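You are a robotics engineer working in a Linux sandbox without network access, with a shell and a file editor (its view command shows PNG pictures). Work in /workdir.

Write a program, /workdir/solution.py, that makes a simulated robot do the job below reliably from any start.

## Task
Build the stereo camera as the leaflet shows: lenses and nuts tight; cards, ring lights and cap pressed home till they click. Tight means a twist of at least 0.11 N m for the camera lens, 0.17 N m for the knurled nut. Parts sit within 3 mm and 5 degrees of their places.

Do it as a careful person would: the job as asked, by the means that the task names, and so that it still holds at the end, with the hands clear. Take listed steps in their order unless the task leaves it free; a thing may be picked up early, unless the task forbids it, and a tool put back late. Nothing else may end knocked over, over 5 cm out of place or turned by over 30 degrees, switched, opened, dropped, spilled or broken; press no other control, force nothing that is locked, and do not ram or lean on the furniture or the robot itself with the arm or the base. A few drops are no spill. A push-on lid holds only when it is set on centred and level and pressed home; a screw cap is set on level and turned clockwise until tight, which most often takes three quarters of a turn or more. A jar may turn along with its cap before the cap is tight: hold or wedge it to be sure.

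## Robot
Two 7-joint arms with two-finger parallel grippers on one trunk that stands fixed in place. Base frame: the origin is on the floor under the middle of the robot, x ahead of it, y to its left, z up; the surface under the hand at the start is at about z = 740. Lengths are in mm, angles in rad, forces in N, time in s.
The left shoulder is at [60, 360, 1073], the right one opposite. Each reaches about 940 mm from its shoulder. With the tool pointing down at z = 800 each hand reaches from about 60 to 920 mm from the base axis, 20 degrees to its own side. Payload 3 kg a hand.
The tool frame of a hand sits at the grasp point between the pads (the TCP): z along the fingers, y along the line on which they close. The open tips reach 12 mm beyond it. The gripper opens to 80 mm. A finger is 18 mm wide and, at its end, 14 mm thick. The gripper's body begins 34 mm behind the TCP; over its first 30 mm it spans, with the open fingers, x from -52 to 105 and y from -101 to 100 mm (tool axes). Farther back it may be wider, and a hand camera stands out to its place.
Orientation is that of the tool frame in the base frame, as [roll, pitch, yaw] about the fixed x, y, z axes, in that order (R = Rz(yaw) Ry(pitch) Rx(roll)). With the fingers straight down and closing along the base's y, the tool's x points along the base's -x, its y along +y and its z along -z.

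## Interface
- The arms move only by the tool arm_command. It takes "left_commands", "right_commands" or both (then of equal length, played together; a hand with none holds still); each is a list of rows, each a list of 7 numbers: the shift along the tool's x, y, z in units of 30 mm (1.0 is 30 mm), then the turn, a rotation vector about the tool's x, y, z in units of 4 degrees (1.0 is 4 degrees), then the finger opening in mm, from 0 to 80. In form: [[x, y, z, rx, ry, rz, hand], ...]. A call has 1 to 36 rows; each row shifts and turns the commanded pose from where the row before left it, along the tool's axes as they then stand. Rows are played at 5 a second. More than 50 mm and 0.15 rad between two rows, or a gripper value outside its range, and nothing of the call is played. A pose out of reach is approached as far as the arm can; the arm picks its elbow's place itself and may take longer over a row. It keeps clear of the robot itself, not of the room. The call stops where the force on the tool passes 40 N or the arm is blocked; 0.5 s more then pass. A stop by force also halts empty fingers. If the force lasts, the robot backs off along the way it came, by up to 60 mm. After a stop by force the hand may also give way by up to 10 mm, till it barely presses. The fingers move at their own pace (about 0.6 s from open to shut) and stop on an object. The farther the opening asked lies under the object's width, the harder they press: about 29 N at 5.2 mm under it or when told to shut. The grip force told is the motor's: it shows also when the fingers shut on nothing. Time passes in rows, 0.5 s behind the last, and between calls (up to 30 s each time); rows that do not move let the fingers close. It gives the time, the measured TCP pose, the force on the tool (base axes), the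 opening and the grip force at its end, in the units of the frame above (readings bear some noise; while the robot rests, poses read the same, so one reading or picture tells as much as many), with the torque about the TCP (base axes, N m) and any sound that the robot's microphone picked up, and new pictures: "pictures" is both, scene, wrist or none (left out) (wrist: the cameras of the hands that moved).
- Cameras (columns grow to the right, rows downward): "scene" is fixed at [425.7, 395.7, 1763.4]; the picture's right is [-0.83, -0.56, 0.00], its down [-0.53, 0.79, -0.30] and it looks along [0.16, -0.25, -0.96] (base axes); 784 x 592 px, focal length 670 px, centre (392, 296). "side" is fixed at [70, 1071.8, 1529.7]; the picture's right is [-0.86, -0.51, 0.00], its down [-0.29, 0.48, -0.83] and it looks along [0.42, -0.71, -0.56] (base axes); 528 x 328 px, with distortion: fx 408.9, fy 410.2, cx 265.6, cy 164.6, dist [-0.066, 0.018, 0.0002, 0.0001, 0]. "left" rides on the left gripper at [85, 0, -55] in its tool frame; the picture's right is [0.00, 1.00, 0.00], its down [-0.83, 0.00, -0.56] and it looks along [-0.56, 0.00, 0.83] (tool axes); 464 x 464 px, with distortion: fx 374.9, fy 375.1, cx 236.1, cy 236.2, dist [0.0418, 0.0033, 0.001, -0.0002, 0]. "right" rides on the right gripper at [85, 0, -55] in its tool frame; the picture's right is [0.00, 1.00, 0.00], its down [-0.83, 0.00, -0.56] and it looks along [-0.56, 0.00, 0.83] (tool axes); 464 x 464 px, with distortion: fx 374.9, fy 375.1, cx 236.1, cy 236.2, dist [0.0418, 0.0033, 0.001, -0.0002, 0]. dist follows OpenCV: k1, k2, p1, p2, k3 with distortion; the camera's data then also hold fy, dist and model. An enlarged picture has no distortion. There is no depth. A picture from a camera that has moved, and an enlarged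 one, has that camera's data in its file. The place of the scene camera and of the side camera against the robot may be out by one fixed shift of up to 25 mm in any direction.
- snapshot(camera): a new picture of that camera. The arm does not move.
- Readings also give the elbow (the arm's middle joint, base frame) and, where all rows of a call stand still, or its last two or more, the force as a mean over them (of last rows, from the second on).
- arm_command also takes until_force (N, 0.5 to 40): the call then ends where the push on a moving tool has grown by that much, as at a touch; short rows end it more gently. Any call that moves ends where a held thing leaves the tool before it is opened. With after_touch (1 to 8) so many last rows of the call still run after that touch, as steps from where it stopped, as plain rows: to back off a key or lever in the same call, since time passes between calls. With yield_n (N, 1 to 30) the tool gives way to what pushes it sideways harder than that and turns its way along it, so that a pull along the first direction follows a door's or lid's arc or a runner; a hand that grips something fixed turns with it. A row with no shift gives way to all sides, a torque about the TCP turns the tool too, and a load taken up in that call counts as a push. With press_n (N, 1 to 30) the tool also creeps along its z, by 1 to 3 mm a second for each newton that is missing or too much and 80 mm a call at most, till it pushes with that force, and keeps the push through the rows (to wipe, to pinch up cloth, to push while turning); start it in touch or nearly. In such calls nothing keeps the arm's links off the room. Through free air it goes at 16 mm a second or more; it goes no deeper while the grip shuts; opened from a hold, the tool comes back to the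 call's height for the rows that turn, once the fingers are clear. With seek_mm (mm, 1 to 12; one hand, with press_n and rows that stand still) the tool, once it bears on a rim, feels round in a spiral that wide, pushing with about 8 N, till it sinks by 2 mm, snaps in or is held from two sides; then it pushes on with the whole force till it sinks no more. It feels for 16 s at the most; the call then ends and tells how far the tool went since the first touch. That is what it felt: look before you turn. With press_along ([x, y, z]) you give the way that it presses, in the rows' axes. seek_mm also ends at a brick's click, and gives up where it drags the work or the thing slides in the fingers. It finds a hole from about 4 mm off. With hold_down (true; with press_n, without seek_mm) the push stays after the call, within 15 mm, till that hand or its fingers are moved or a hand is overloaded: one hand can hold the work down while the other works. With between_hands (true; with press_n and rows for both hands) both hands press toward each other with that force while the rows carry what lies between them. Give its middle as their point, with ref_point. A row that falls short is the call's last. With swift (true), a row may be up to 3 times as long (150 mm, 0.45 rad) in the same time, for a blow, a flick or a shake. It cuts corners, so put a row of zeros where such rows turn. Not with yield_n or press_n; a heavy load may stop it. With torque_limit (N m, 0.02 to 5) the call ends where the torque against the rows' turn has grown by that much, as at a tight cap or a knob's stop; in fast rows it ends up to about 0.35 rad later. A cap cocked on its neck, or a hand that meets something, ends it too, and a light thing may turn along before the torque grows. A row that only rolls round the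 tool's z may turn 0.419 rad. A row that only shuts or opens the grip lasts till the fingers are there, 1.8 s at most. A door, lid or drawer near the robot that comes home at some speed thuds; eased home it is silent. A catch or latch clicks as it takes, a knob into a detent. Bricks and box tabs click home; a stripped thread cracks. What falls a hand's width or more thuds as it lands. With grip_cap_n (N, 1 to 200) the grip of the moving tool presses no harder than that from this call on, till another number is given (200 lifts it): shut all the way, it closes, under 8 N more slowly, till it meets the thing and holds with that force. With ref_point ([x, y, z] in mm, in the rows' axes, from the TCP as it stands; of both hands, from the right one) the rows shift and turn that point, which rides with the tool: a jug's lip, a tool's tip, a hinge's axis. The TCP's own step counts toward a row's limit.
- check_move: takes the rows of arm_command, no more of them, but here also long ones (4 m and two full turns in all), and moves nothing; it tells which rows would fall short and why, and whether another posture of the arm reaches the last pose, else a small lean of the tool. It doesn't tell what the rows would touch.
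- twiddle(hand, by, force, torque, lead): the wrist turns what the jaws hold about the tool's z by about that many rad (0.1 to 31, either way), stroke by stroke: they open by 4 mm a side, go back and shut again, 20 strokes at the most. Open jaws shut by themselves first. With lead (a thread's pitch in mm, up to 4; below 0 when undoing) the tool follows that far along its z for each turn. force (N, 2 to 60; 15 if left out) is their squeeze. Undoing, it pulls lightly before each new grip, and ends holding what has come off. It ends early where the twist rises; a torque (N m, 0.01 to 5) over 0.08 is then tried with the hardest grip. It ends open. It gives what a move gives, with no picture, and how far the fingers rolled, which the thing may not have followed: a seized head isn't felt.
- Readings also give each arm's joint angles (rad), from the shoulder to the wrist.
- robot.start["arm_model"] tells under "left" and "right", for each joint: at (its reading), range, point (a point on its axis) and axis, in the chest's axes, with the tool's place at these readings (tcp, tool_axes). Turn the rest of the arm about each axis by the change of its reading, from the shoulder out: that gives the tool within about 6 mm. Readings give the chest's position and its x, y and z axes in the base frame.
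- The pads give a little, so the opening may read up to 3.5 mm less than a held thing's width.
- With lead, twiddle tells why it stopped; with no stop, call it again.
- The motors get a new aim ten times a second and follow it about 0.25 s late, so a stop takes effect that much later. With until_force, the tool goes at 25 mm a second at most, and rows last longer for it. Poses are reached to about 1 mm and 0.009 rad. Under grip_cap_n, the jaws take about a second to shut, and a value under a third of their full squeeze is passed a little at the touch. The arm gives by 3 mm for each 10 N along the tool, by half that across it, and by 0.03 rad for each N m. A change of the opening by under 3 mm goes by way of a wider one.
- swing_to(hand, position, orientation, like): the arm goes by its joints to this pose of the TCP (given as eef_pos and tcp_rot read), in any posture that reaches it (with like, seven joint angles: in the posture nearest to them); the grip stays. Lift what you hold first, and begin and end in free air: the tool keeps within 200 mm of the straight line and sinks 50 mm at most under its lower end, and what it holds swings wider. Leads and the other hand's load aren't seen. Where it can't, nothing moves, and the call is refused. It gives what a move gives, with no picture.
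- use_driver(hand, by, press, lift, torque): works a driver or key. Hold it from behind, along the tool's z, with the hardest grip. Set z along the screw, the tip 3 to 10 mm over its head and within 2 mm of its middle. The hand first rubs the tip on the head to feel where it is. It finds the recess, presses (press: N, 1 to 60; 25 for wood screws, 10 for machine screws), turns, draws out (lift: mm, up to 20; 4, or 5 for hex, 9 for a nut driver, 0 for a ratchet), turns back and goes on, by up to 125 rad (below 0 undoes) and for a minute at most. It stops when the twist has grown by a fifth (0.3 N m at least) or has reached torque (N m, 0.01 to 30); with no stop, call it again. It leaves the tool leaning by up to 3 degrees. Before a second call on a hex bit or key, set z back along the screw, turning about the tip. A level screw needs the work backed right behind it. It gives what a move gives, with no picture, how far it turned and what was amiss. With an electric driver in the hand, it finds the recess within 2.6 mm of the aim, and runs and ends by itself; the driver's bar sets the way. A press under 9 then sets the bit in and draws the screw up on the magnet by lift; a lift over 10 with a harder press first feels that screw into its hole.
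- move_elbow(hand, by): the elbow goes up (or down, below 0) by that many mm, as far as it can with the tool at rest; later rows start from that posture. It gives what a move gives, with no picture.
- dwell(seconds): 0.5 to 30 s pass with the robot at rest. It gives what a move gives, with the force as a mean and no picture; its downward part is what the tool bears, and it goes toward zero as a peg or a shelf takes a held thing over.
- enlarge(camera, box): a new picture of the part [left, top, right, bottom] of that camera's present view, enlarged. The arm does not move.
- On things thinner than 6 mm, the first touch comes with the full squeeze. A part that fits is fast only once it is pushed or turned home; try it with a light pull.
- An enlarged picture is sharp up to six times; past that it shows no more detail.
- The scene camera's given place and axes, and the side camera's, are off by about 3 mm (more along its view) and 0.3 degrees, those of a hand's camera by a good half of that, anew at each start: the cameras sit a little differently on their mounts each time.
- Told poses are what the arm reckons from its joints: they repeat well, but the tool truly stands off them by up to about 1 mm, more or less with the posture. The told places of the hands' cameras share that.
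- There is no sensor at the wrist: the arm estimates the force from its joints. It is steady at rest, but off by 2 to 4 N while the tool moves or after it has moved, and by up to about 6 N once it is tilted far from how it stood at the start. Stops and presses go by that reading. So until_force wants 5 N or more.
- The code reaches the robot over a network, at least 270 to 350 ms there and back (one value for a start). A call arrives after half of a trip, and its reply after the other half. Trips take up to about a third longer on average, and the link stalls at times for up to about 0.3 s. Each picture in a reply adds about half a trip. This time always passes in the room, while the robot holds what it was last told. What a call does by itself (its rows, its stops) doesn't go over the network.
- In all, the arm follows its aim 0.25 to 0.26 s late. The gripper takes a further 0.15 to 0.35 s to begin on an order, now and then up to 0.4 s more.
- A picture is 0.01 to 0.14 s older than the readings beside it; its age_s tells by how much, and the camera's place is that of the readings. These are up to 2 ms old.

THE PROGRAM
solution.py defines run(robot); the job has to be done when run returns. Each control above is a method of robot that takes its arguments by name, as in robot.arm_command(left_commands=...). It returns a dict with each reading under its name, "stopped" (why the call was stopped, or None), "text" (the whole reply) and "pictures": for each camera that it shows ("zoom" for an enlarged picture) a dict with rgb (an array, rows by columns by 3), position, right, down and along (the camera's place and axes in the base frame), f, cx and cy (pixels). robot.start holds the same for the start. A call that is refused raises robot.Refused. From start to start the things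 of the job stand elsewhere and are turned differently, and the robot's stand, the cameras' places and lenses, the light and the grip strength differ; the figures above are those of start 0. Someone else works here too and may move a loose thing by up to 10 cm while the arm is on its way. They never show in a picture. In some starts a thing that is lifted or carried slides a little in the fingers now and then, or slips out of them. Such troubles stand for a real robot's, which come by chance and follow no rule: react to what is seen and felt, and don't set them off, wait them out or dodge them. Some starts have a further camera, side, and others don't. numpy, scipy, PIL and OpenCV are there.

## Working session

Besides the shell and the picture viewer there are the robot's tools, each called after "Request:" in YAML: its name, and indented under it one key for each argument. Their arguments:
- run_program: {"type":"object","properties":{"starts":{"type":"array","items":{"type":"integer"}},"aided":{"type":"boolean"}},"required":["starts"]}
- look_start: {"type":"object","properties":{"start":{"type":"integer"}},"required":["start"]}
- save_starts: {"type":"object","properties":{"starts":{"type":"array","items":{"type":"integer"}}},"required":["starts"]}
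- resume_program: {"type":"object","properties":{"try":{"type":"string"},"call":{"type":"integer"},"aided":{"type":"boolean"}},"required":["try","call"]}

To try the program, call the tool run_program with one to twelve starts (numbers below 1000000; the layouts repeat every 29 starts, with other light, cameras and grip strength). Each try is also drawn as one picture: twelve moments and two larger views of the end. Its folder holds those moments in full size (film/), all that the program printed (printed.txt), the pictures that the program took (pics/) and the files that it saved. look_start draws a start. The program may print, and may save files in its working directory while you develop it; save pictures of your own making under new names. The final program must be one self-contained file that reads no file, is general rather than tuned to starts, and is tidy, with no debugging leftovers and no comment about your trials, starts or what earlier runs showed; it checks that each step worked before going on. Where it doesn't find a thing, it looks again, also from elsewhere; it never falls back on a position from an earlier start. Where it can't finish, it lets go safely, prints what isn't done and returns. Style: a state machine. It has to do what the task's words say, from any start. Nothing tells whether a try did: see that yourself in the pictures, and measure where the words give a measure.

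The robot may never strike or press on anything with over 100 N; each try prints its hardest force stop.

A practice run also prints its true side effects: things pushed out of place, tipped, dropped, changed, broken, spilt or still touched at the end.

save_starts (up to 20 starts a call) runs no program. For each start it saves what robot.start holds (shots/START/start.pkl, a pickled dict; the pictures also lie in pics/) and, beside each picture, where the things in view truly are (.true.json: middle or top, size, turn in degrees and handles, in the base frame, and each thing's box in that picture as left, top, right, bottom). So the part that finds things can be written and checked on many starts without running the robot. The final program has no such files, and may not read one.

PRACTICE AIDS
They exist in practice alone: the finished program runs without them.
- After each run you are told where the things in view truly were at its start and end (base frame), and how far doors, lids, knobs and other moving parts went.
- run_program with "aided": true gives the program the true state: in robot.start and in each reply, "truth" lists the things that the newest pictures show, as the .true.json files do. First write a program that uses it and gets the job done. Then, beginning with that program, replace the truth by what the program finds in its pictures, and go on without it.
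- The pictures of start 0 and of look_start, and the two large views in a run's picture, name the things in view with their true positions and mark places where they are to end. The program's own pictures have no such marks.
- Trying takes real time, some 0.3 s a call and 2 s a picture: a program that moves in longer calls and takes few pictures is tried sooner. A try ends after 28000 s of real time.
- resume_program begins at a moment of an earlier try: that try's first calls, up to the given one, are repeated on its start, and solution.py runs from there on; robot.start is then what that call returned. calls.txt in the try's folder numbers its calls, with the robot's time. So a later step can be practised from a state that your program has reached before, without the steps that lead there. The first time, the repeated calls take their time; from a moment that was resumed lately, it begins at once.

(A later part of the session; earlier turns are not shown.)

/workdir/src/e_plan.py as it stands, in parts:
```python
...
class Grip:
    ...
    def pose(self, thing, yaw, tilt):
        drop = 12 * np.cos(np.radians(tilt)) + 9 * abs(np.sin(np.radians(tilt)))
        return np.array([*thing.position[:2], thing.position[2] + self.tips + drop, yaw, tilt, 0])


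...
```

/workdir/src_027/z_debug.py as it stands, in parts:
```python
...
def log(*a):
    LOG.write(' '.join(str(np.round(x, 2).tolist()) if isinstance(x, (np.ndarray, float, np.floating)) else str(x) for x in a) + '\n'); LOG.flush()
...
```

Request:
run_program:
  starts: [174,175,176,177,178,180,184,185,186,187,191,192]
  aided: true

```text
start 174: the program ran to its end; ended at 1086 s after 376 calls; force stops 0; side effects: none; picture: runs/028_start174/film.png
truly, at the start (base frame, mm): camera base middle [559.0, 181.0, 752.0], turned 89.0 degrees; camera cube middle [592.0, 382.0, 759.0], turned 149.0 degrees; camera cube middle [844.0, 499.0, 759.0], turned -112.0 degrees; pattern projector middle [831.0, 428.0, 771.0], turned -128.0 degrees; camera hood middle [774.0, 221.0, 782.0], turned -113.0 degrees; lens filter middle [802.0, -45.0, 747.0], turned -93.0 degrees; lens filter middle [702.0, -49.0, 747.0], turned 156.0 degrees; image card middle [725.0, 410.0, 769.0], turned -90.0 degrees; power card middle [725.0, 470.0, 769.0], turned -90.0 degrees; camera lens middle [605.0, -233.0, 755.0], turned -65.0 degrees; camera lens middle [752.0, -197.0, 755.0], turned 3.0 degrees; knurled nut middle [572.0, 481.0, 748.0], turned 138.0 degrees; ring light middle [538.0, -28.0, 749.0], turned -76.0 degrees; knurled nut middle [659.0, 308.0, 748.0], turned -15.0 degrees; ring light middle [491.0, -152.0, 749.0], turned -33.0 degrees; projector cap middle [646.0, -2.0, 747.0], turned 78.0 degrees
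truly, at the end (base frame, mm): camera base middle [557.0, 185.0, 752.0], turned 88.0 degrees; camera cube middle [555.0, 110.0, 771.0], turned 88.0 degrees; camera cube middle [560.0, 260.0, 771.0], turned 178.0 degrees; pattern projector middle [558.0, 185.0, 783.0], turned -92.0 degrees; camera hood middle [558.0, 184.0, 794.0], turned -92.0 degrees; lens filter middle [560.0, 258.0, 837.0], turned -66.0 degrees; lens filter middle [555.0, 110.0, 837.0], turned 166.0 degrees; image card middle [556.0, 147.0, 776.0], turned -92.0 degrees; power card middle [559.0, 223.0, 776.0], turned -92.0 degrees; camera lens middle [555.0, 110.0, 801.0], turned 7.0 degrees; knurled nut middle [553.0, 45.0, 765.0], turned 134.0 degrees; ring light middle [560.0, 259.0, 839.0], turned -78.0 degrees; knurled nut middle [562.0, 325.0, 765.0], turned 50.0 degrees; ring light middle [556.0, 109.0, 839.0], turned -20.0 degrees; projector cap middle [558.0, 184.0, 838.0], turned 107.0 degrees
Setback: the fingers did not get hold of the lens

start 175: the program ran to its end; ended at 1004 s after 340 calls; force stops 0; side effects: none; picture: runs/028_start175/film.png
truly, at the start (base frame, mm): camera base middle [579.0, 223.0, 752.0], turned -87.0 degrees; camera cube middle [739.0, 367.0, 759.0], turned 5.0 degrees; camera cube middle [534.0, 567.0, 759.0], turned 133.0 degrees; pattern projector middle [539.0, 668.0, 771.0], turned 151.0 degrees; camera hood middle [720.0, 2.0, 782.0], turned -91.0 degrees; lens filter middle [818.0, 131.0, 747.0], turned -40.0 degrees; lens filter middle [519.0, -41.0, 747.0], turned -117.0 degrees; image card middle [725.0, 460.0, 769.0], turned -90.0 degrees; power card middle [725.0, 520.0, 769.0], turned -90.0 degrees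; camera lens middle [826.0, 33.0, 755.0], turned 159.0 degrees; camera lens middle [456.0, 168.0, 755.0], turned 81.0 degrees; knurled nut middle [484.0, 420.0, 748.0], turned 57.0 degrees; ring light middle [782.0, -244.0, 749.0], turned -115.0 degrees; knurled nut middle [694.0, 584.0, 748.0], turned 165.0 degrees; ring light middle [523.0, -132.0, 749.0], turned 70.0 degrees; projector cap middle [705.0, -215.0, 747.0], turned 65.0 degrees
truly, at the end (base frame, mm): camera base middle [579.0, 223.0, 752.0], turned -87.0 degrees; camera cube middle [583.0, 148.0, 771.0], turned 3.0 degrees; camera cube middle [575.0, 298.0, 771.0], turned 93.0 degrees; pattern projector middle [580.0, 223.0, 783.0], turned 93.0 degrees; camera hood middle [580.0, 224.0, 794.0], turned -87.0 degrees; lens filter middle [583.0, 150.0, 837.0], turned -66.0 degrees; lens filter middle [576.0, 299.0, 837.0], turned -83.0 degrees; image card middle [578.0, 261.0, 776.0], turned -87.0 degrees; power card middle [581.0, 185.0, 776.0], turned -87.0 degrees; camera lens middle [583.0, 148.0, 801.0], turned -80.0 degrees; camera lens middle [575.0, 298.0, 801.0], turned 110.0 degrees; knurled nut middle [587.0, 83.0, 765.0], turned 68.0 degrees; ring light middle [583.0, 149.0, 839.0], turned -96.0 degrees; knurled nut middle [572.0, 363.0, 765.0], turned 76.0 degrees; ring light middle [576.0, 299.0, 839.0], turned 104.0 degrees; projector cap middle [580.0, 224.0, 838.0], turned 128.0 degrees

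start 176: the program ran to its end; ended at 1006 s after 343 calls; force stops 0; side effects: none; picture: runs/028_start176/film.png
truly, at the start (base frame, mm): camera base middle [703.0, 86.0, 752.0], turned -89.0 degrees; camera cube middle [531.0, 439.0, 759.0], turned -112.0 degrees; camera cube middle [557.0, 523.0, 759.0], turned 86.0 degrees; pattern projector middle [741.0, 450.0, 771.0], turned -24.0 degrees; camera hood middle [847.0, 64.0, 782.0], turned -91.0 degrees; lens filter middle [569.0, -230.0, 747.0], turned -91.0 degrees; lens filter middle [550.0, -300.0, 747.0], turned -125.0 degrees; image card middle [775.0, 310.0, 769.0], turned -90.0 degrees; power card middle [775.0, 370.0, 769.0], turned -90.0 degrees; camera lens middle [541.0, -55.0, 755.0], turned -29.0 degrees; camera lens middle [508.0, -214.0, 755.0], turned -115.0 degrees; knurled nut middle [837.0, 401.0, 748.0], turned -95.0 degrees; ring light middle [762.0, -423.0, 749.0], turned 72.0 degrees; knurled nut middle [612.0, 341.0, 748.0], turned -93.0 degrees; ring light middle [775.0, -268.0, 749.0], turned 12.0 degrees; projector cap middle [685.0, -223.0, 747.0], turned 111.0 degrees
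truly, at the end (base frame, mm): camera base middle [703.0, 89.0, 752.0], turned -90.0 degrees; camera cube middle [704.0, 164.0, 771.0], turned 180.0 degrees; camera cube middle [703.0, 14.0, 771.0], turned -1.0 degrees; pattern projector middle [703.0, 89.0, 783.0], turned -90.0 degrees; camera hood middle [704.0, 90.0, 794.0], turned -90.0 degrees; lens filter middle [703.0, 166.0, 837.0], turned -61.0 degrees; lens filter middle [704.0, 15.0, 837.0], turned -94.0 degrees; image card middle [704.0, 127.0, 776.0], turned -90.0 degrees; power card middle [703.0, 51.0, 776.0], turned -90.0 degrees; camera lens middle [704.0, 164.0, 801.0], turned 40.0 degrees; camera lens middle [703.0, 14.0, 801.0], turned -59.0 degrees; knurled nut middle [704.0, 229.0, 765.0], turned -158.0 degrees; ring light middle [703.0, 15.0, 839.0], turned 102.0 degrees; knurled nut middle [702.0, -51.0, 765.0], turned -106.0 degrees; ring light middle [704.0, 165.0, 839.0], turned 28.0 degrees; projector cap middle [704.0, 90.0, 838.0], turned 156.0 degrees

start 177: the program ran to its end; ended at 1209 s after 472 calls; force stops 0; side effects: none; picture: runs/028_start177/film.png
truly, at the start (base frame, mm): camera base middle [591.0, 198.0, 752.0], turned -96.0 degrees; camera cube middle [864.0, 449.0, 759.0], turned 157.0 degrees; camera cube middle [724.0, 677.0, 759.0], turned -170.0 degrees; pattern projector middle [493.0, 385.0, 771.0], turned 2.0 degrees; camera hood middle [843.0, 155.0, 782.0], turned 85.0 degrees; lens filter middle [730.0, 53.0, 747.0], turned 167.0 degrees; lens filter middle [764.0, 169.0, 747.0], turned -10.0 degrees; image card middle [725.0, 460.0, 769.0], turned -90.0 degrees; power card middle [725.0, 520.0, 769.0], turned -90.0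 degrees; camera lens middle [549.0, -55.0, 755.0], turned -124.0 degrees; camera lens middle [545.0, -132.0, 755.0], turned -147.0 degrees; knurled nut middle [617.0, 564.0, 748.0], turned 39.0 degrees; ring light middle [488.0, 155.0, 749.0], turned -101.0 degrees; knurled nut middle [684.0, 357.0, 748.0], turned -124.0 degrees; ring light middle [478.0, 20.0, 749.0], turned -121.0 degrees; projector cap middle [640.0, -149.0, 747.0], turned -90.0 degrees
truly, at the end (base frame, mm): camera base middle [591.0, 198.0, 752.0], turned -96.0 degrees; camera cube middle [584.0, 124.0, 771.0], turned 174.0 degrees; camera cube middle [599.0, 273.0, 771.0], turned 84.0 degrees; pattern projector middle [591.0, 199.0, 783.0], turned -96.0 degrees; camera hood middle [591.0, 198.0, 794.0], turned 84.0 degrees; lens filter middle [583.0, 123.0, 837.0], turned 177.0 degrees; lens filter middle [599.0, 272.0, 837.0], turned -2.0 degrees; image card middle [595.0, 236.0, 776.0], turned -96.0 degrees; power card middle [587.0, 161.0, 776.0], turned -96.0 degrees; camera lens middle [584.0, 124.0, 801.0], turned -66.0 degrees; camera lens middle [599.0, 273.0, 801.0], turned -67.0 degrees; knurled nut middle [605.0, 338.0, 765.0], turned -36.0 degrees; ring light middle [583.0, 124.0, 839.0], turned -152.0 degrees; knurled nut middle [577.0, 59.0, 765.0], turned 69.0 degrees; ring light middle [599.0, 273.0, 839.0], turned -81.0 degrees; projector cap middle [591.0, 198.0, 838.0], turned -126.0 degrees
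Setback: the lens has left the fingers
Setback: the hood is not where it was thought to be
Setback: the nut has left the fingers

start 178: the program ran to its end; ended at 962 s after 332 calls; force stops 0; side effects: none; picture: runs/028_start178/film.png
truly, at the start (base frame, mm): camera base middle [680.0, 50.0, 752.0], turned -90.0 degrees; camera cube middle [547.0, 12.0, 759.0], turned 135.0 degrees; camera cube middle [636.0, 334.0, 759.0], turned -175.0 degrees; pattern projector middle [875.0, 328.0, 771.0], turned -141.0 degrees; camera hood middle [864.0, 83.0, 782.0], turned -73.0 degrees; lens filter middle [683.0, -404.0, 747.0], turned -171.0 degrees; lens filter middle [669.0, -210.0, 747.0], turned -12.0 degrees; image card middle [775.0, 310.0, 769.0], turned -90.0 degrees; power card middle [775.0, 370.0, 769.0], turned -90.0 degrees; camera lens middle [605.0, 16.0, 755.0], turned 44.0 degrees; camera lens middle [585.0, -290.0, 755.0], turned -11.0 degrees; knurled nut middle [550.0, 181.0, 748.0], turned 39.0 degrees; ring light middle [553.0, -78.0, 749.0], turned 178.0 degrees; knurled nut middle [908.0, 389.0, 748.0], turned 93.0 degrees; ring light middle [835.0, -240.0, 749.0], turned -14.0 degrees; projector cap middle [727.0, -197.0, 747.0], turned 31.0 degrees
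truly, at the end (base frame, mm): camera base middle [682.0, 54.0, 752.0], turned -92.0 degrees; camera cube middle [680.0, -21.0, 771.0], turned 88.0 degrees; camera cube middle [685.0, 129.0, 771.0], turned 178.0 degrees; pattern projector middle [682.0, 54.0, 783.0], turned -92.0 degrees; camera hood middle [683.0, 55.0, 794.0], turned -92.0 degrees; lens filter middle [686.0, 130.0, 837.0], turned -160.0 degrees; lens filter middle [681.0, -19.0, 837.0], turned -1.0 degrees; image card middle [683.0, 92.0, 776.0], turned -91.0 degrees; power card middle [681.0, 16.0, 776.0], turned -91.0 degrees; camera lens middle [685.0, 129.0, 801.0], turned 23.0 degrees; camera lens middle [680.0, -21.0, 801.0], turned 44.0 degrees; knurled nut middle [687.0, 194.0, 765.0], turned 30.0 degrees; ring light middle [685.0, 130.0, 839.0], turned -139.0 degrees; knurled nut middle [678.0, -86.0, 765.0], turned 113.0 degrees; ring light middle [681.0, -20.0, 839.0], turned 44.0 degrees; projector cap middle [683.0, 55.0, 838.0], turned 44.0 degrees

start 180: the program ran to its end; ended at 1064 s after 356 calls; force stops 0; side effects: none; picture: runs/028_start180/film.png
truly, at the start (base frame, mm): camera base middle [716.0, 170.0, 752.0], turned -178.0 degrees; camera cube middle [514.0, 407.0, 759.0], turned 66.0 degrees; camera cube middle [601.0, 447.0, 759.0], turned -44.0 degrees; pattern projector middle [643.0, 344.0, 771.0], turned 155.0 degrees; camera hood middle [817.0, -89.0, 782.0], turned 99.0 degrees; lens filter middle [488.0, 7.0, 747.0], turned 92.0 degrees; lens filter middle [616.0, -167.0, 747.0], turned -4.0 degrees; image card middle [725.0, 360.0, 769.0], turned -90.0 degrees; power card middle [725.0, 420.0, 769.0], turned -90.0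 degrees; camera lens middle [551.0, -66.0, 755.0], turned -111.0 degrees; camera lens middle [550.0, -283.0, 755.0], turned 61.0 degrees; knurled nut middle [584.0, 506.0, 748.0], turned 40.0 degrees; ring light middle [630.0, -65.0, 749.0], turned 41.0 degrees; knurled nut middle [674.0, 273.0, 748.0], turned 1.0 degrees; ring light middle [704.0, -332.0, 749.0], turned 106.0 degrees; projector cap middle [477.0, -165.0, 747.0], turned -136.0 degrees
truly, at the end (base frame, mm): camera base middle [555.0, 187.0, 752.0], turned 92.0 degrees; camera cube middle [552.0, 261.0, 771.0], turned 2.0 degrees; camera cube middle [558.0, 112.0, 771.0], turned -88.0 degrees; pattern projector middle [555.0, 187.0, 783.0], turned 92.0 degrees; camera hood middle [556.0, 186.0, 794.0], turned -88.0 degrees; lens filter middle [553.0, 260.0, 837.0], turned 123.0 degrees; lens filter middle [559.0, 111.0, 837.0], turned 28.0 degrees; image card middle [556.0, 149.0, 776.0], turned -88.0 degrees; power card middle [554.0, 224.0, 776.0], turned -88.0 degrees; camera lens middle [558.0, 112.0, 801.0], turned -53.0 degrees; camera lens middle [552.0, 261.0, 801.0], turned 134.0 degrees; knurled nut middle [560.0, 47.0, 765.0], turned 1.0 degrees; ring light middle [559.0, 111.0, 839.0], turned 43.0 degrees; knurled nut middle [550.0, 326.0, 765.0], turned 79.0 degrees; ring light middle [553.0, 261.0, 839.0], turned 138.0 degrees; projector cap middle [556.0, 186.0, 838.0], turned -103.0 degrees
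Setback: the nut does not go in
Setback: the nut does not go in

start 184: the program ran to its end; ended at 1261 s after 478 calls; force stops 0; side effects: none; picture: runs/028_start184/film.png
truly, at the start (base frame, mm): camera base middle [589.0, 37.0, 752.0], turned -89.0 degrees; camera cube middle [578.0, 299.0, 759.0], turned -24.0 degrees; camera cube middle [454.0, 84.0, 759.0], turned 129.0 degrees; pattern projector middle [746.0, 287.0, 771.0], turned 178.0 degrees; camera hood middle [691.0, 72.0, 782.0], turned -87.0 degrees; lens filter middle [775.0, -12.0, 747.0], turned 100.0 degrees; lens filter middle [508.0, -6.0, 747.0], turned 142.0 degrees; image card middle [675.0, 310.0, 769.0], turned -90.0 degrees; power card middle [675.0, 370.0, 769.0], turned -90.0 degrees; camera lens middle [679.0, -324.0, 755.0], turned 136.0 degrees; camera lens middle [606.0, -253.0, 755.0], turned -80.0 degrees; knurled nut middle [493.0, 374.0, 748.0], turned 179.0 degrees; ring light middle [730.0, -150.0, 749.0], turned 12.0 degrees; knurled nut middle [651.0, 456.0, 748.0], turned -41.0 degrees; ring light middle [440.0, -120.0, 749.0], turned 150.0 degrees; projector cap middle [426.0, -27.0, 747.0], turned -173.0 degrees
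truly, at the end (base frame, mm): camera base middle [590.0, 38.0, 752.0], turned -89.0 degrees; camera cube middle [591.0, -37.0, 771.0], turned -90.0 degrees; camera cube middle [588.0, 113.0, 771.0], turned 91.0 degrees; pattern projector middle [590.0, 38.0, 783.0], turned 91.0 degrees; camera hood middle [590.0, 39.0, 794.0], turned 91.0 degrees; lens filter middle [589.0, 114.0, 837.0], turned 146.0 degrees; lens filter middle [591.0, -37.0, 837.0], turned -153.0 degrees; image card middle [589.0, 76.0, 776.0], turned -89.0 degrees; power card middle [590.0, 0.0, 776.0], turned -89.0 degrees; camera lens middle [588.0, 113.0, 801.0], turned -135.0 degrees; camera lens middle [591.0, -37.0, 801.0], turned -22.0 degrees; knurled nut middle [592.0, -102.0, 765.0], turned -154.0 degrees; ring light middle [591.0, -36.0, 839.0], turned 27.0 degrees; knurled nut middle [588.0, 178.0, 765.0], turned -99.0 degrees; ring light middle [589.0, 114.0, 839.0], turned 165.0 degrees; projector cap middle [590.0, 39.0, 838.0], turned -156.0 degrees
Setback: the hood has left the fingers
Setback: the cube has left the fingers
Setback: the cube has left the fingers
Setback: the hood does not go in

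start 185: the program ran to its end; ended at 1026 s after 356 calls; force stops 0; side effects: none; picture: runs/028_start185/film.png
truly, at the start (base frame, mm): camera base middle [734.0, 41.0, 752.0], turned -90.0 degrees; camera cube middle [674.0, 356.0, 759.0], turned 101.0 degrees; camera cube middle [657.0, 152.0, 759.0], turned 107.0 degrees; pattern projector middle [921.0, 411.0, 771.0], turned -160.0 degrees; camera hood middle [882.0, 66.0, 782.0], turned 95.0 degrees; lens filter middle [628.0, -240.0, 747.0], turned 90.0 degrees; lens filter middle [600.0, -300.0, 747.0], turned -27.0 degrees; image card middle [825.0, 310.0, 769.0], turned -90.0 degrees; power card middle [825.0, 370.0, 769.0], turned -90.0 degrees; camera lens middle [717.0, -215.0, 755.0], turned 127.0 degrees; camera lens middle [867.0, -304.0, 755.0], turned 98.0 degrees; knurled nut middle [593.0, 172.0, 748.0], turned 101.0 degrees; ring light middle [617.0, -4.0, 749.0], turned 78.0 degrees; knurled nut middle [597.0, 252.0, 748.0], turned 45.0 degrees; ring light middle [825.0, -221.0, 749.0], turned -9.0 degrees; projector cap middle [787.0, -343.0, 747.0], turned 24.0 degrees
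truly, at the end (base frame, mm): camera base middle [736.0, 42.0, 752.0], turned -92.0 degrees; camera cube middle [734.0, -34.0, 771.0], turned 88.0 degrees; camera cube middle [738.0, 116.0, 771.0], turned 88.0 degrees; pattern projector middle [736.0, 42.0, 783.0], turned 88.0 degrees; camera hood middle [736.0, 42.0, 794.0], turned 88.0 degrees; lens filter middle [738.0, 117.0, 837.0], turned 104.0 degrees; lens filter middle [735.0, -32.0, 837.0], turned 1.0 degrees; image card middle [737.0, 80.0, 776.0], turned -91.0 degrees; power card middle [735.0, 4.0, 776.0], turned -91.0 degrees; camera lens middle [738.0, 116.0, 801.0], turned -143.0 degrees; camera lens middle [734.0, -34.0, 801.0], turned -178.0 degrees; knurled nut middle [740.0, 182.0, 765.0], turned 82.0 degrees; ring light middle [738.0, 117.0, 839.0], turned 46.0 degrees; knurled nut middle [732.0, -98.0, 765.0], turned 76.0 degrees; ring light middle [734.0, -33.0, 839.0], turned 5.0 degrees; projector cap middle [736.0, 42.0, 838.0], turned 52.0 degrees

start 186: the program ran to its end; ended at 2193 s after 840 calls; force stops 0; side effects: none; picture: runs/028_start186/film.png
truly, at the start (base frame, mm): camera base middle [603.0, 144.0, 752.0], turned -78.0 degrees; camera cube middle [730.0, 557.0, 759.0], turned -139.0 degrees; camera cube middle [620.0, 529.0, 759.0], turned 55.0 degrees; pattern projector middle [790.0, 507.0, 771.0], turned -126.0 degrees; camera hood middle [737.0, 93.0, 782.0], turned -98.0 degrees; lens filter middle [601.0, -304.0, 747.0], turned 175.0 degrees; lens filter middle [837.0, 59.0, 747.0], turned -157.0 degrees; image card middle [725.0, 410.0, 769.0], turned -90.0 degrees; power card middle [725.0, 470.0, 769.0], turned -90.0 degrees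; camera lens middle [699.0, -150.0, 755.0], turned -83.0 degrees; camera lens middle [748.0, -235.0, 755.0], turned -31.0 degrees; knurled nut middle [474.0, 140.0, 748.0], turned 129.0 degrees; ring light middle [792.0, -130.0, 749.0], turned -115.0 degrees; knurled nut middle [691.0, 351.0, 748.0], turned -178.0 degrees; ring light middle [511.0, -119.0, 749.0], turned 92.0 degrees; projector cap middle [484.0, 51.0, 747.0], turned 50.0 degrees
truly, at the end (base frame, mm): camera base middle [607.0, 143.0, 752.0], turned -82.0 degrees; camera cube middle [618.0, 69.0, 771.0], turned -172.0 degrees; camera cube middle [596.0, 218.0, 771.0], turned 8.0 degrees; pattern projector middle [607.0, 144.0, 783.0], turned 98.0 degrees; camera hood middle [607.0, 144.0, 794.0], turned -82.0 degrees; lens filter middle [597.0, 79.0, 841.0], turned 139.0 degrees; lens filter middle [837.0, 59.0, 747.0], turned -157.0 degrees; image card middle [602.0, 181.0, 776.0], turned -82.0 degrees; power card middle [612.0, 106.0, 776.0], turned -82.0 degrees; camera lens middle [596.0, 218.0, 801.0], turned -19.0 degrees; camera lens middle [618.0, 69.0, 801.0], turned 32.0 degrees; knurled nut middle [627.0, 5.0, 765.0], turned 137.0 degrees; ring light middle [792.0, -130.0, 749.0], turned -115.0 degrees; knurled nut middle [588.0, 282.0, 765.0], turned 158.0 degrees; ring light middle [511.0, -119.0, 749.0], turned 92.0 degrees; projector cap middle [484.0, 51.0, 747.0], turned 50.0 degrees
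Setback: the nut does not get tight
Setback: the nut is not where it was thought to be
Setback: the nut does not get tight
Setback: the nut does not get tight
Setback: the right arm fell short
Setback: the right arm fell short
Setback: the right arm fell short
Setback: the right arm fell short
Setback: the right arm fell short
Setback: the right arm fell short
Setback: the right arm fell short
Setback: the right arm fell short
Setback: the right arm fell short
Setback: the right arm fell short
Setback: the right arm fell short
Setback: the right arm fell short
Setback: the right arm fell short
Setback: the right arm fell short
Setback: the right arm fell short
Setback: the right arm fell short
Setback: the right arm fell short
Not done: filter
Not done: filter
Not done: ring light
Not done: ring light
Not done: cap

start 187: the program ran to its end; ended at 1171 s after 440 calls; force stops 0; side effects: none; picture: runs/028_start187/film.png
truly, at the start (base frame, mm): camera base middle [588.0, 37.0, 752.0], turned -73.0 degrees; camera cube middle [533.0, 345.0, 759.0], turned -87.0 degrees; camera cube middle [819.0, 274.0, 759.0], turned -100.0 degrees; pattern projector middle [714.0, 124.0, 771.0], turned -157.0 degrees; camera hood middle [776.0, 54.0, 782.0], turned -90.0 degrees; lens filter middle [726.0, -139.0, 747.0], turned 22.0 degrees; lens filter middle [556.0, -443.0, 747.0], turned 48.0 degrees; image card middle [725.0, 310.0, 769.0], turned -90.0 degrees; power card middle [725.0, 370.0, 769.0], turned -90.0 degrees; camera lens middle [468.0, 58.0, 755.0], turned 142.0 degrees; camera lens middle [600.0, -178.0, 755.0], turned 15.0 degrees; knurled nut middle [643.0, 283.0, 748.0], turned -122.0 degrees; ring light middle [543.0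, -297.0, 749.0], turned -143.0 degrees; knurled nut middle [574.0, 242.0, 748.0], turned 130.0 degrees; ring light middle [715.0, -352.0, 749.0], turned -94.0 degrees; projector cap middle [786.0, -146.0, 747.0], turned 147.0 degrees
truly, at the end (base frame, mm): camera base middle [584.0, 43.0, 752.0], turned -75.0 degrees; camera cube middle [564.0, 115.0, 771.0], turned -75.0 degrees; camera cube middle [604.0, -30.0, 771.0], turned -165.0 degrees; pattern projector middle [584.0, 42.0, 783.0], turned 105.0 degrees; camera hood middle [584.0, 44.0, 794.0], turned -75.0 degrees; lens filter middle [564.0, 116.0, 837.0], turned 51.0 degrees; lens filter middle [604.0, -28.0, 837.0], turned 97.0 degrees; image card middle [574.0, 79.0, 776.0], turned 105.0 degrees; power card middle [594.0, 6.0, 776.0], turned 105.0 degrees; camera lens middle [604.0, -30.0, 801.0], turned -160.0 degrees; camera lens middle [564.0, 115.0, 801.0], turned 87.0 degrees; knurled nut middle [547.0, 178.0, 765.0], turned -136.0 degrees; ring light middle [604.0, -29.0, 839.0], turned -114.0 degrees; knurled nut middle [621.0, -92.0, 765.0], turned -81.0 degrees; ring light middle [565.0, 116.0, 839.0], turned -49.0 degrees; projector cap middle [584.0, 44.0, 838.0], turned 133.0 degrees
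Setback: the nut has left the fingers
Setback: the nut does not go in
Setback: the nut does not go in
Setback: the nut does not go in
Setback: the fingers did not get hold of the filter

start 191: the program ran to its end; ended at 1005 s after 350 calls; force stops 0; side effects: none; picture: runs/028_start191/film.png
truly, at the start (base frame, mm): camera base middle [606.0, 1.0, 752.0], turned -95.0 degrees; camera cube middle [559.0, 297.0, 759.0], turned 48.0 degrees; camera cube middle [582.0, 236.0, 759.0], turned -160.0 degrees; pattern projector middle [565.0, 360.0, 771.0], turned 126.0 degrees; camera hood middle [733.0, -84.0, 782.0], turned -82.0 degrees; lens filter middle [537.0, -355.0, 747.0], turned -18.0 degrees; lens filter middle [845.0, -134.0, 747.0], turned 87.0 degrees; image card middle [725.0, 260.0, 769.0], turned -90.0 degrees; power card middle [725.0, 320.0, 769.0], turned -90.0 degrees; camera lens middle [481.0, 15.0, 755.0], turned -170.0 degrees; camera lens middle [499.0, -426.0, 755.0], turned -156.0 degrees; knurled nut middle [611.0, 423.0, 748.0], turned 15.0 degrees; ring light middle [455.0, -102.0, 749.0], turned -143.0 degrees; knurled nut middle [830.0, 145.0, 748.0], turned -66.0 degrees; ring light middle [807.0, -327.0, 749.0], turned 61.0 degrees; projector cap middle [607.0, -361.0, 747.0], turned -38.0 degrees
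truly, at the end (base frame, mm): camera base middle [606.0, -1.0, 752.0], turned -96.0 degrees; camera cube middle [614.0, 73.0, 771.0], turned -7.0 degrees; camera cube middle [598.0, -76.0, 771.0], turned 174.0 degrees; pattern projector middle [606.0, -2.0, 783.0], turned 84.0 degrees; camera hood middle [606.0, -1.0, 794.0], turned -96.0 degrees; lens filter middle [614.0, 72.0, 837.0], turned 21.0 degrees; lens filter middle [598.0, -76.0, 837.0], turned 126.0 degrees; image card middle [610.0, 36.0, 776.0], turned -96.0 degrees; power card middle [602.0, -39.0, 776.0], turned -96.0 degrees; camera lens middle [598.0, -76.0, 801.0], turned -167.0 degrees; camera lens middle [614.0, 73.0, 801.0], turned -60.0 degrees; knurled nut middle [591.0, -141.0, 765.0], turned -38.0 degrees; ring light middle [598.0, -76.0, 839.0], turned -134.0 degrees; knurled nut middle [621.0, 138.0, 765.0], turned -115.0 degrees; ring light middle [614.0, 73.0, 839.0], turned 100.0 degrees; projector cap middle [606.0, -1.0, 838.0], turned -30.0 degrees

start 192: the program ran to its end; ended at 1226 s after 443 calls; force stops 0; side effects: none; picture: runs/028_start192/film.png
truly, at the start (base frame, mm): camera base middle [613.0, -29.0, 752.0], turned -95.0 degrees; camera cube middle [607.0, 249.0, 759.0], turned -26.0 degrees; camera cube middle [835.0, 184.0, 759.0], turned 31.0 degrees; pattern projector middle [830.0, 328.0, 771.0], turned -153.0 degrees; camera hood middle [711.0, 42.0, 782.0], turned -91.0 degrees; lens filter middle [507.0, -236.0, 747.0], turned 113.0 degrees; lens filter middle [819.0, 56.0, 747.0], turned 57.0 degrees; image card middle [725.0, 310.0, 769.0], turned -90.0 degrees; power card middle [725.0, 370.0, 769.0], turned -90.0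 degrees; camera lens middle [613.0, -267.0, 755.0], turned -102.0 degrees; camera lens middle [497.0, -83.0, 755.0], turned 99.0 degrees; knurled nut middle [614.0, 169.0, 748.0], turned 106.0 degrees; ring light middle [811.0, -117.0, 749.0], turned 79.0 degrees; knurled nut middle [621.0, 325.0, 748.0], turned 31.0 degrees; ring light middle [741.0, -291.0, 749.0], turned 123.0 degrees; projector cap middle [800.0, -29.0, 747.0], turned 0.0 degrees
truly, at the end (base frame, mm): camera base middle [615.0, -27.0, 752.0], turned -97.0 degrees; camera cube middle [606.0, -102.0, 771.0], turned -97.0 degrees; camera cube middle [624.0, 47.0, 771.0], turned -7.0 degrees; pattern projector middle [615.0, -27.0, 783.0], turned 83.0 degrees; camera hood middle [615.0, -26.0, 794.0], turned -97.0 degrees; lens filter middle [624.0, 48.0, 837.0], turned 136.0 degrees; lens filter middle [606.0, -102.0, 837.0], turned 5.0 degrees; image card middle [619.0, 10.0, 776.0], turned -97.0 degrees; power card middle [610.0, -65.0, 776.0], turned -97.0 degrees; camera lens middle [624.0, 47.0, 801.0], turned -35.0 degrees; camera lens middle [606.0, -102.0, 801.0], turned 150.0 degrees; knurled nut middle [631.0, 112.0, 765.0], turned 67.0 degrees; ring light middle [606.0, -101.0, 839.0], turned 116.0 degrees; knurled nut middle [598.0, -166.0, 765.0], turned 3.0 degrees; ring light middle [624.0, 48.0, 839.0], turned 160.0 degrees; projector cap middle [615.0, -26.0, 838.0], turned 38.0 degrees
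Setback: the nut does not get tight
```

```bash
cd /workdir; grep -n -E "^(R |!!|end|   (plan|identify|likeliest|STALE))" runs/028_start186/log.txt | sed -E 's/, /,/g' | cut -c1-200 | sed -n 9,50p
```

```text
341:   plan left hood step 53.8 [820.38,328.68,805.0,-128.21,0.0,0.0] -> [601.51,143.61,817.04,-78.16,0.0,0.0] cost 0.35 cpu 0.04
380:   plan left nut step 24.2 [690.94,352.06,757.23,-50.0,-26.0,0.0] -> [572.7,281.1,774.66,-40.36,-26.0,0.0] cost 8.55 cpu 0.15
442:   plan right nut step 24.2 [472.4,140.52,757.23,50.0,-26.0,0.0] -> [625.88,3.76,774.05,139.21,-26.0,0.0] cost 8.49 cpu 0.09
466:   STALE
473:   STALE
475:   STALE
479:   STALE
490:   STALE
572:!! tighten Setback the nut does not get tight 
576:   STALE
611:   identify nut sure 0.57 [624.77,5.48,764.91] lean 0 guess [625.79,5.55,764.6] truth [626.0,6.0,765.0] yaw 156.0 tilt 0 foot 757.0
613:   plan right nut resume 24.2 [624.23,4.86,774.14,137.48,-26.0,0.0] -> [624.23,4.86,774.48,137.48,-26.0,0.0] cost 6.3 cpu 0.05
621:   STALE
623:   STALE
652:   identify nut sure 0.47 [923.47,-154.69,752.01] lean 90 guess [924.88,-152.06,748.0] truth [626.0,6.0,765.0] yaw 156.0 tilt 0 foot 757.0
653:!! examine Setback the nut is not where it was thought to be 
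674:   likeliest nut 6 merit 0.60 [624.0,4.0,772.75] truth [626.0,6.0,765.0] yaw 156.0 tilt 0 foot 757.0
690:   identify nut sure 0.63 [624.59,5.41,765.24] lean 0 guess [624.0,4.0,772.75] truth [626.0,6.0,765.0] yaw 156.0 tilt 0 foot 757.0
692:   plan right nut resume 24.2 [625.12,5.36,774.47,137.52,-26.0,0.0] -> [625.12,5.36,774.53,137.52,-26.0,0.0] cost 6.3 cpu 0.05
790:!! tighten Setback the nut does not get tight 
827:   identify nut sure 0.63 [624.25,5.96,765.39] lean 0 guess [625.03,5.65,765.3] truth [625.0,7.0,765.0] yaw 143.0 tilt 0 foot 757.0
829:   plan right nut resume 24.2 [624.27,6.0,774.62,136.85,-26.0,0.0] -> [624.27,6.0,774.34,136.85,-26.0,0.0] cost 6.29 cpu 0.06
927:!! tighten Setback the nut does not get tight 
966:   identify nut sure 0.57 [625.19,4.9,765.08] lean 0 guess [625.86,4.79,765.1] truth [626.0,6.0,765.0] yaw 137.0 tilt 0 foot 757.0
968:   plan right nut resume 24.2 [625.93,4.19,774.31,136.2,-26.0,0.0] -> [625.93,4.19,774.22,136.2,-26.0,0.0] cost 6.29 cpu 0.05
1003:   plan right filter step 33.1 [599.46,-303.81,759.88,30.0,-10.0,0.0] -> [595.33,218.9,849.47,83.07,-10.0,0.0] cost 0.64 cpu 0.11
1016:!! carry OutOfReach the right arm fell short 
1022:!! carry OutOfReach the right arm fell short 
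1028:!! carry OutOfReach the right arm fell short 
1031:   STALE
1043:   STALE
1048:   STALE
1051:   STALE
1053:   STALE
1077:   plan right filter step 33.1 [600.98,-303.96,759.88,29.87,-10.0,0.0] -> [596.46,217.37,849.47,53.0,-10.0,0.0] cost 0.75 cpu 0.1
1090:!! carry OutOfReach the right arm fell short 
1096:!! carry OutOfReach the right arm fell short 
1102:!! carry OutOfReach the right arm fell short 
1105:   STALE
1117:   STALE
1122:   STALE
1125:   STALE
```

View /workdir/runs/028_start186/film.png

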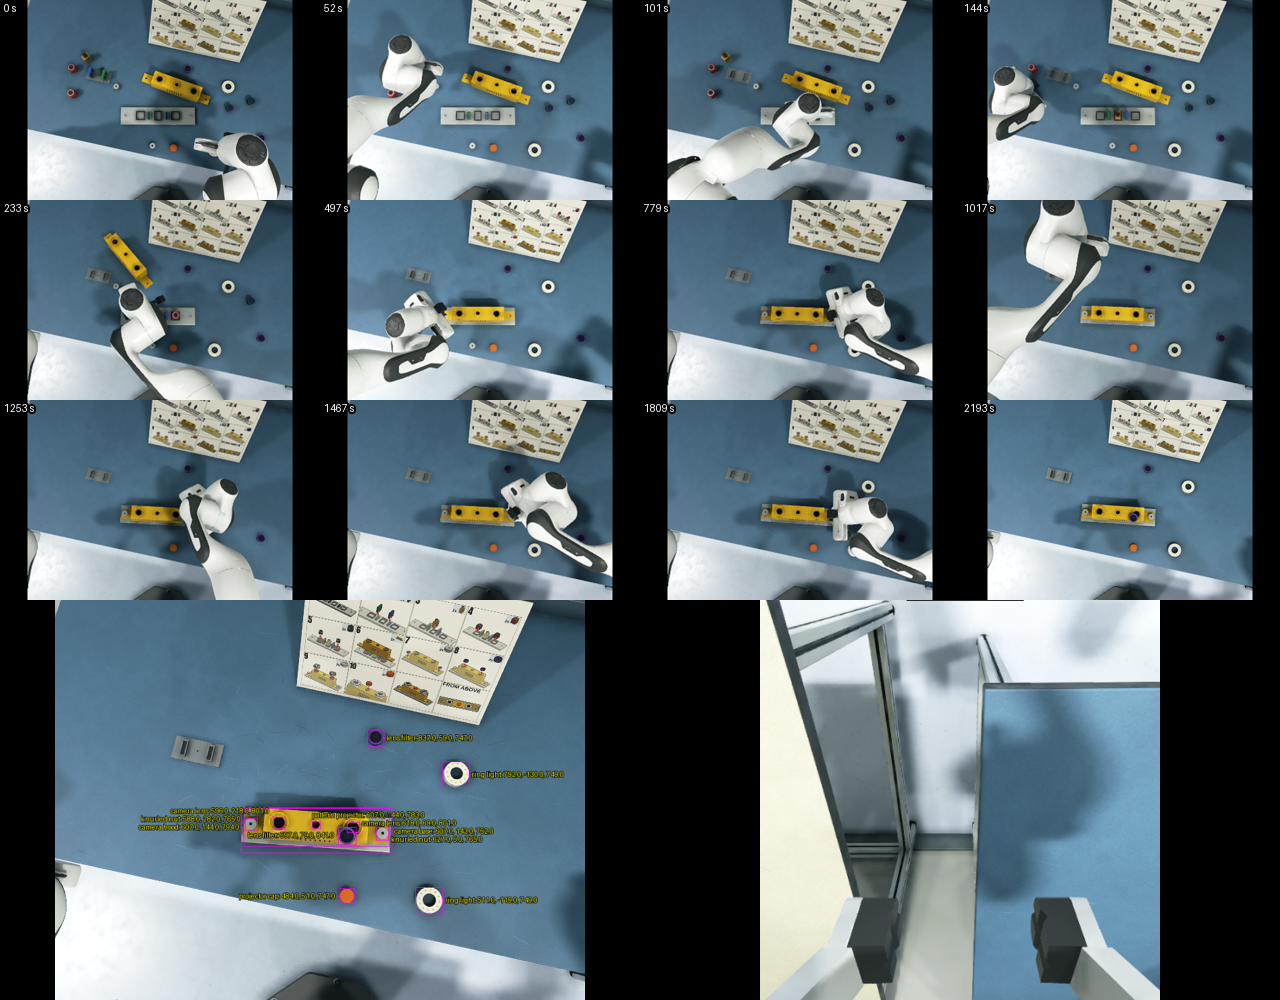

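```bash
cd /workdir && cat > seg.sh <<'E'
#!/bin/bash
# seg.sh run from to [width] [q]
if [ -n "$5" ]; then Q='s/XXXX//'; else Q='s/ q \[[^]]*\]//'; fi
sed -n "$2,$3p" runs/$1/log.txt | grep -v "fit best_fit" | sed -E "$Q; s/; the commanded pose.*//; s/ \((left|right) hand\)//; s/, /,/g; s/^ +/ /" | cut -c1-${4:-200}
E
chmod +x seg.sh; ./seg.sh 028_start186 1003 1030 260 q; echo ....; ./seg.sh 028_start186 476 530 190
```

```text
 plan right filter step 33.1 [599.46,-303.81,759.88,30.0,-10.0,0.0] -> [595.33,218.9,849.47,83.07,-10.0,0.0] cost 0.64 cpu 0.11
== approach 1812.7 10
 . 636 1817.7 r 12  [421.1,-570.7,1039.9] F [0.2,1.2,0.8] Tz -0.15 w 45.6 0.0 q [0.8,-0.9,-1.1,2.5,-0.8,1.3,0.1] 
 . 637 1820.5 r 6  [601.0,-303.8,846.2] F [-0.4,2.6,0.6] Tz -0.14 w 45.6 0.1 q [2.0,-0.9,-2.0,2.2,-1.2,0.7,0.3] 
 look 94 [601.0,-303.8,846.2,30.12,-9.91,0.03]
 fit approach filter 1 score 0.91 n 188 moved [0.83,-0.66,0.0] [0.0,0.0,0.0] at [600.3,-304.47,740.0] 0.0 truth [601.0,-304.0,747.0] yaw 175.0 tilt 0 foot 740.0
== grasp 1820.5 10
 . 640 1823.3 r 4  [600.5,-304.2,774.4] F [0.9,0.1,1.7] Tz 0.02 w 45.6 0.3 q [2.1,-1.0,-2.1,2.2,-1.4,0.7,0.4] 
 . 641 1825.7 r 4 {'until': 10} [600.9,-304.5,760.6] F [-0.9,1.4,1.9] Tz -0.04 w 45.6 0.1 q [2.1,-1.0,-2.2,2.2,-1.4,0.7,0.4] 
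 . 642 1827.3 r 2 {'grip_': 200} [600.2,-304.7,759.7] F [-0.9,1.4,1.9] Tz -0.02 w 33.0 17.0 q [2.1,-1.0,-2.2,2.2,-1.4,0.7,0.4] 
== carry 1827.3 10
 . 643 1832.3 r 24  [595.3,100.7,879.1] F [-1.8,1.1,1.0] Tz -0.21 w 33.0 16.0 q [2.9,-1.6,-1.6,1.6,-1.6,1.4,0.1] ['right hand out of reach,approached as far as the arm can: row 20 (row 20: joint 1 at its end (1 is at the shoulder); short by 21.0 mm and 0.035 r
 . 644 1833.4 r 4  [595.6,100.3,879.5] F [-1.7,1.1,1.2] Tz -0.19 w 33.0 16.4 q [2.9,-1.6,-1.6,1.6,-1.6,1.4,0.1] ['right hand out of reach,approached as far as the arm can: row 1 (row 1: joint 1 at its end (1 is at the shoulder); short by 39.0 mm and 0.07 rad)'
!! carry OutOfReach the right arm fell short 
== recover 1833.4 10
 . 645 1835.2 l 3  [420.3,570.1,1039.9] F [1.5,0.2,-0.6] Tz 0.03 w 71.7 0.1 q [-0.8,-0.4,0.3,2.5,0.1,1.0,-0.6] 
== carry 1835.2 10
 . 646 1836.9 r 8  [595.3,100.3,894.3] F [-0.3,0.5,0.4] Tz -0.26 w 33.0 16.6 q [2.9,-1.5,-1.6,1.6,-1.5,1.4,0.1] ['right hand out of reach,approached as far as the arm can: row 4 (row 4: joint 1 at its end (1 is at the shoulder); short by 30.0 mm and 0.052 rad)
 . 647 1838.0 r 4  [595.3,100.3,894.2] F [-0.4,0.7,0.7] Tz -0.26 w 33.0 16.4 q [2.9,-1.5,-1.6,1.6,-1.5,1.4,0.1] ['right hand out of reach,approached as far as the arm can: row 1 (row 1: joint 1 at its end (1 is at the shoulder); short by 40.0 mm and 0.07 rad)'
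!! carry OutOfReach the right arm fell short 
== recover 1838.0 10
 . 648 1839.9 l 3  [420.3,570.1,1039.9] F [1.7,0.0,-0.2] Tz -0.04 w 79.9 0.2 q [-0.8,-0.4,0.3,2.5,0.1,1.0,-0.6] 
== carry 1839.9 10
 . 649 1841.5 r 8  [595.2,100.4,909.7] F [0.4,0.7,0.4] Tz -0.21 w 33.0 15.9 q [2.9,-1.5,-1.6,1.6,-1.5,1.4,0.1] ['right hand out of reach,approached as far as the arm can: row 4 (row 4: joint 1 at its end (1 is at the shoulder); short by 31.0 mm and 0.052 rad)'
 . 650 1842.5 r 4  [595.2,100.4,909.6] F [0.5,0.9,0.5] Tz -0.19 w 33.0 16.2 q [2.9,-1.5,-1.6,1.6,-1.5,1.4,0.1] ['right hand out of reach,approached as far as the arm can: row 1 (row 1: joint 1 at its end (1 is at the shoulder); short by 40.0 mm and 0.07 rad)']
!! carry OutOfReach the right arm fell short 
== recover 1842.5 10
 . 651 1844.0 l 3  [420.3,570.1,1039.9] F [1.3,-0.2,1.2] Tz 0.05 w 79.9 0.1 q [-0.8,-0.4,0.3,2.5,0.1,1.0,-0.6] 
....
== start_thread 667.2 9
 . 219 670.6 r 12 {'press': 4} [625.7,5.5,779.4] F [-1.0,0.3,1.6] Tz -0.18 w 23.5 39.5 
 . 220 672.0 r 2  [625.6,5.7,779.2] F [-1.2,1.2,0.6] Tz -0.22 w 32.6 0.1 
 STALE
== ratchet 672.0 9
 . 221 681.4 r 33  [624.8,5.7,779.2] F [-3.1,0.3,1.7] Tz -0.19 w 24.5 16.1 
 . 222 691.3 r 33  [625.3,6.0,779.5] F [0.3,3.4,1.2] Tz -0.1 w 24.1 15.3 
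 . 223 700.6 r 33  [625.3,5.7,779.5] F [-3.2,0.7,4.1] Tz -0.16 w 23.8 13.8 
 . 224 711.0 r 33  [625.3,6.0,779.3] F [-1.6,2.4,1.6] Tz -0.13 w 24.1 16.1 
 . 225 720.3 r 33  [625.0,5.6,779.0] F [-3.6,-1.1,0.0] Tz -0.16 w 23.8 14.5 
 . 226 730.0 r 33  [625.0,5.5,779.0] F [-3.4,-0.8,0.5] Tz -0.16 w 24.1 15.8 
 . 227 739.6 r 33  [625.7,5.8,778.6] F [-0.8,0.2,0.8] Tz -0.17 w 23.8 13.9 
 . 228 749.1 r 33  [625.6,6.1,779.3] F [-1.2,4.0,0.6] Tz -0.12 w 24.1 16.1 
 . 229 759.0 r 33  [625.2,5.8,779.0] F [-4.6,2.5,1.4] Tz -0.22 w 23.8 15.7 
 STALE
== tighten 759.0 9
 . 230 761.8 r 6  [625.8,5.9,778.9] F [0.2,0.5,-0.2] Tz -0.22 w 32.0 0.0 
 . 231 763.4 r 2 {'grip_': 31} [626.0,6.0,779.1] F [-0.5,0.8,-1.1] Tz -0.26 w 23.8 27.2 
 . 232 767.2 r 15 {'torqu': 0.17} [625.6,5.7,779.0] F [-0.4,1.6,0.0] Tz -0.18 w 23.8 27.4 
 . 233 771.0 r 15  [625.5,5.7,779.2] F [-0.3,1.8,0.6] Tz -0.16 w 23.8 27.2 
 . 234 773.5 r 6  [625.9,6.2,779.1] F [-0.7,0.3,0.6] Tz -0.35 w 32.0 0.0 
 . 235 775.4 r 2 {'grip_': 31} [626.2,5.8,779.3] F [-0.6,0.4,0.6] Tz -0.38 w 23.5 28.4 
 . 236 779.2 r 15 {'torqu': 0.17} [625.6,5.5,779.3] F [1.1,0.5,0.9] Tz -0.03 w 23.8 29.5 
 . 237 783.1 r 15  [625.3,5.6,779.6] F [-3.7,-2.4,2.7] Tz -0.03 w 23.5 28.4 
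 . 238 785.9 r 6  [625.2,5.6,779.2] F [-0.4,0.7,-0.1] Tz -0.31 w 32.6 0.0 
 . 239 787.8 r 2 {'grip_': 31} [625.5,6.1,779.4] F [-0.4,-0.4,0.3] Tz -0.24 w 23.8 28.4 
 . 240 791.6 r 15 {'torqu': 0.17} [625.5,5.5,779.6] F [-4.5,-0.9,2.3] Tz -0.11 w 23.8 27.3 
 . 241 795.4 r 15  [625.2,5.5,779.7] F [-3.8,-0.9,3.2] Tz 0.09 w 23.5 26.7 
 . 242 798.1 r 6  [625.0,6.1,779.5] F [-0.2,1.5,0.2] Tz -0.18 w 32.6 0.2 
 . 243 799.8 r 2 {'grip_': 31} [625.7,6.3,779.6] F [-0.1,2.0,0.6] Tz -0.14 w 23.8 27.9 
 . 244 803.6 r 15 {'torqu': 0.17} [625.8,5.8,779.6] F [0.4,0.1,1.0] Tz -0.09 w 23.5 26.8 
 . 245 807.5 r 15  [625.3,5.3,779.8] F [-4.3,-3.9,3.6] Tz -0.06 w 23.5 26.8 
 . 246 810.4 r 6  [625.8,6.0,779.1] F [0.5,-0.5,-0.3] Tz -0.27 w 32.6 0.1 
 . 247 812.2 r 2 {'grip_': 31} [625.9,6.1,779.3] F [0.7,0.8,-0.6] Tz -0.34 w 23.8 28.3 
 . 248 817.3 r 15 {'torqu': 0.17} [625.4,6.4,779.5] F [0.0,3.6,0.3] Tz -0.16 w 23.8 26.1 
 . 249 821.1 r 15  [625.4,5.2,779.7] F [-4.5,-2.9,4.6] Tz 0.05 w 23.5 26.3 
 . 250 824.2 r 6  [626.0,5.9,778.6] F [-1.3,1.5,1.2] Tz -0.25 w 32.6 0.1 
 . 251 826.0 r 2 {'grip_': 31} [626.3,6.2,779.5] F [-1.7,1.5,1.7] Tz -0.37 w 23.8 28.1 
 . 252 829.9 r 15 {'torqu': 0.17} [626.2,5.9,779.7] F [-0.2,-2.9,2.4] Tz -0.16 w 23.5 27.2 
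 . 253 833.7 r 15  [625.1,5.3,779.7] F [-3.5,-0.9,3.8] Tz -0.04 w 23.5 26.4 
 . 254 836.7 r 6  [625.3,6.2,778.9] F [-0.5,1.8,0.2] Tz -0.24 w 32.6 0.1 
 . 255 838.3 r 2 {'grip_': 31} [625.8,5.7,779.3] F [0.5,3.4,-0.3] Tz -0.33 w 23.8 27.4 
 . 256 842.2 r 15 {'torqu': 0.17} [625.4,5.8,779.7] F [-2.5,-2.6,0.8] Tz -0.09 w 23.5 26.1 
 . 257 846.0 r 15  [625.5,5.4,779.8] F [-3.6,-2.1,2.9] Tz -0.1 w 23.5 26.1 
 . 258 848.3 r 6  [625.7,5.9,779.1] F [-0.8,0.7,1.5] Tz -0.31 w 32.6 0.2 
 . 259 850.0 r 2 {'grip_': 31} [626.0,5.9,779.2] F [-0.9,-0.6,2.7] Tz -0.19 w 23.8 28.4 
 . 260 853.8 r 15 {'torqu': 0.17} [625.9,5.7,779.5] F [1.1,0.9,1.5] Tz -0.11 w 23.5 26.7 
 . 261 857.7 r 15  [625.5,5.2,779.7] F [0.1,-1.0,2.8] Tz -0.17 w 23.5 26.9 
 . 262 860.3 r 6  [625.8,5.1,779.0] F [0.5,1.1,0.6] Tz -0.25 w 32.6 0.0 
 . 263 862.1 r 2 {'grip_': 31} [626.1,6.2,778.9] F [-0.9,-0.2,2.2] Tz -0.22 w 24.1 28.0 
 . 264 866.7 r 15 {'torqu': 0.17} [626.3,5.3,779.3] F [-0.2,-2.0,0.3] Tz -0.28 w 23.5 26.7 
 . 265 870.5 r 15  [625.5,5.5,779.6] F [-3.5,-0.4,2.3] Tz -0.06 w 23.5 25.9 
 . 266 873.5 r 6  [625.5,6.2,779.1] F [-0.7,1.6,0.3] Tz -0.22 w 32.6 0.0 
 . 267 875.1 r 2 {'grip_': 31} [625.8,6.2,779.2] F [-0.2,2.3,0.3] Tz -0.2 w 23.8 28.4 
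 . 268 878.9 r 15 {'torqu': 0.17} [625.9,5.3,779.5] F [0.2,-0.9,1.4] Tz 0.01 w 23.5 26.2 
```

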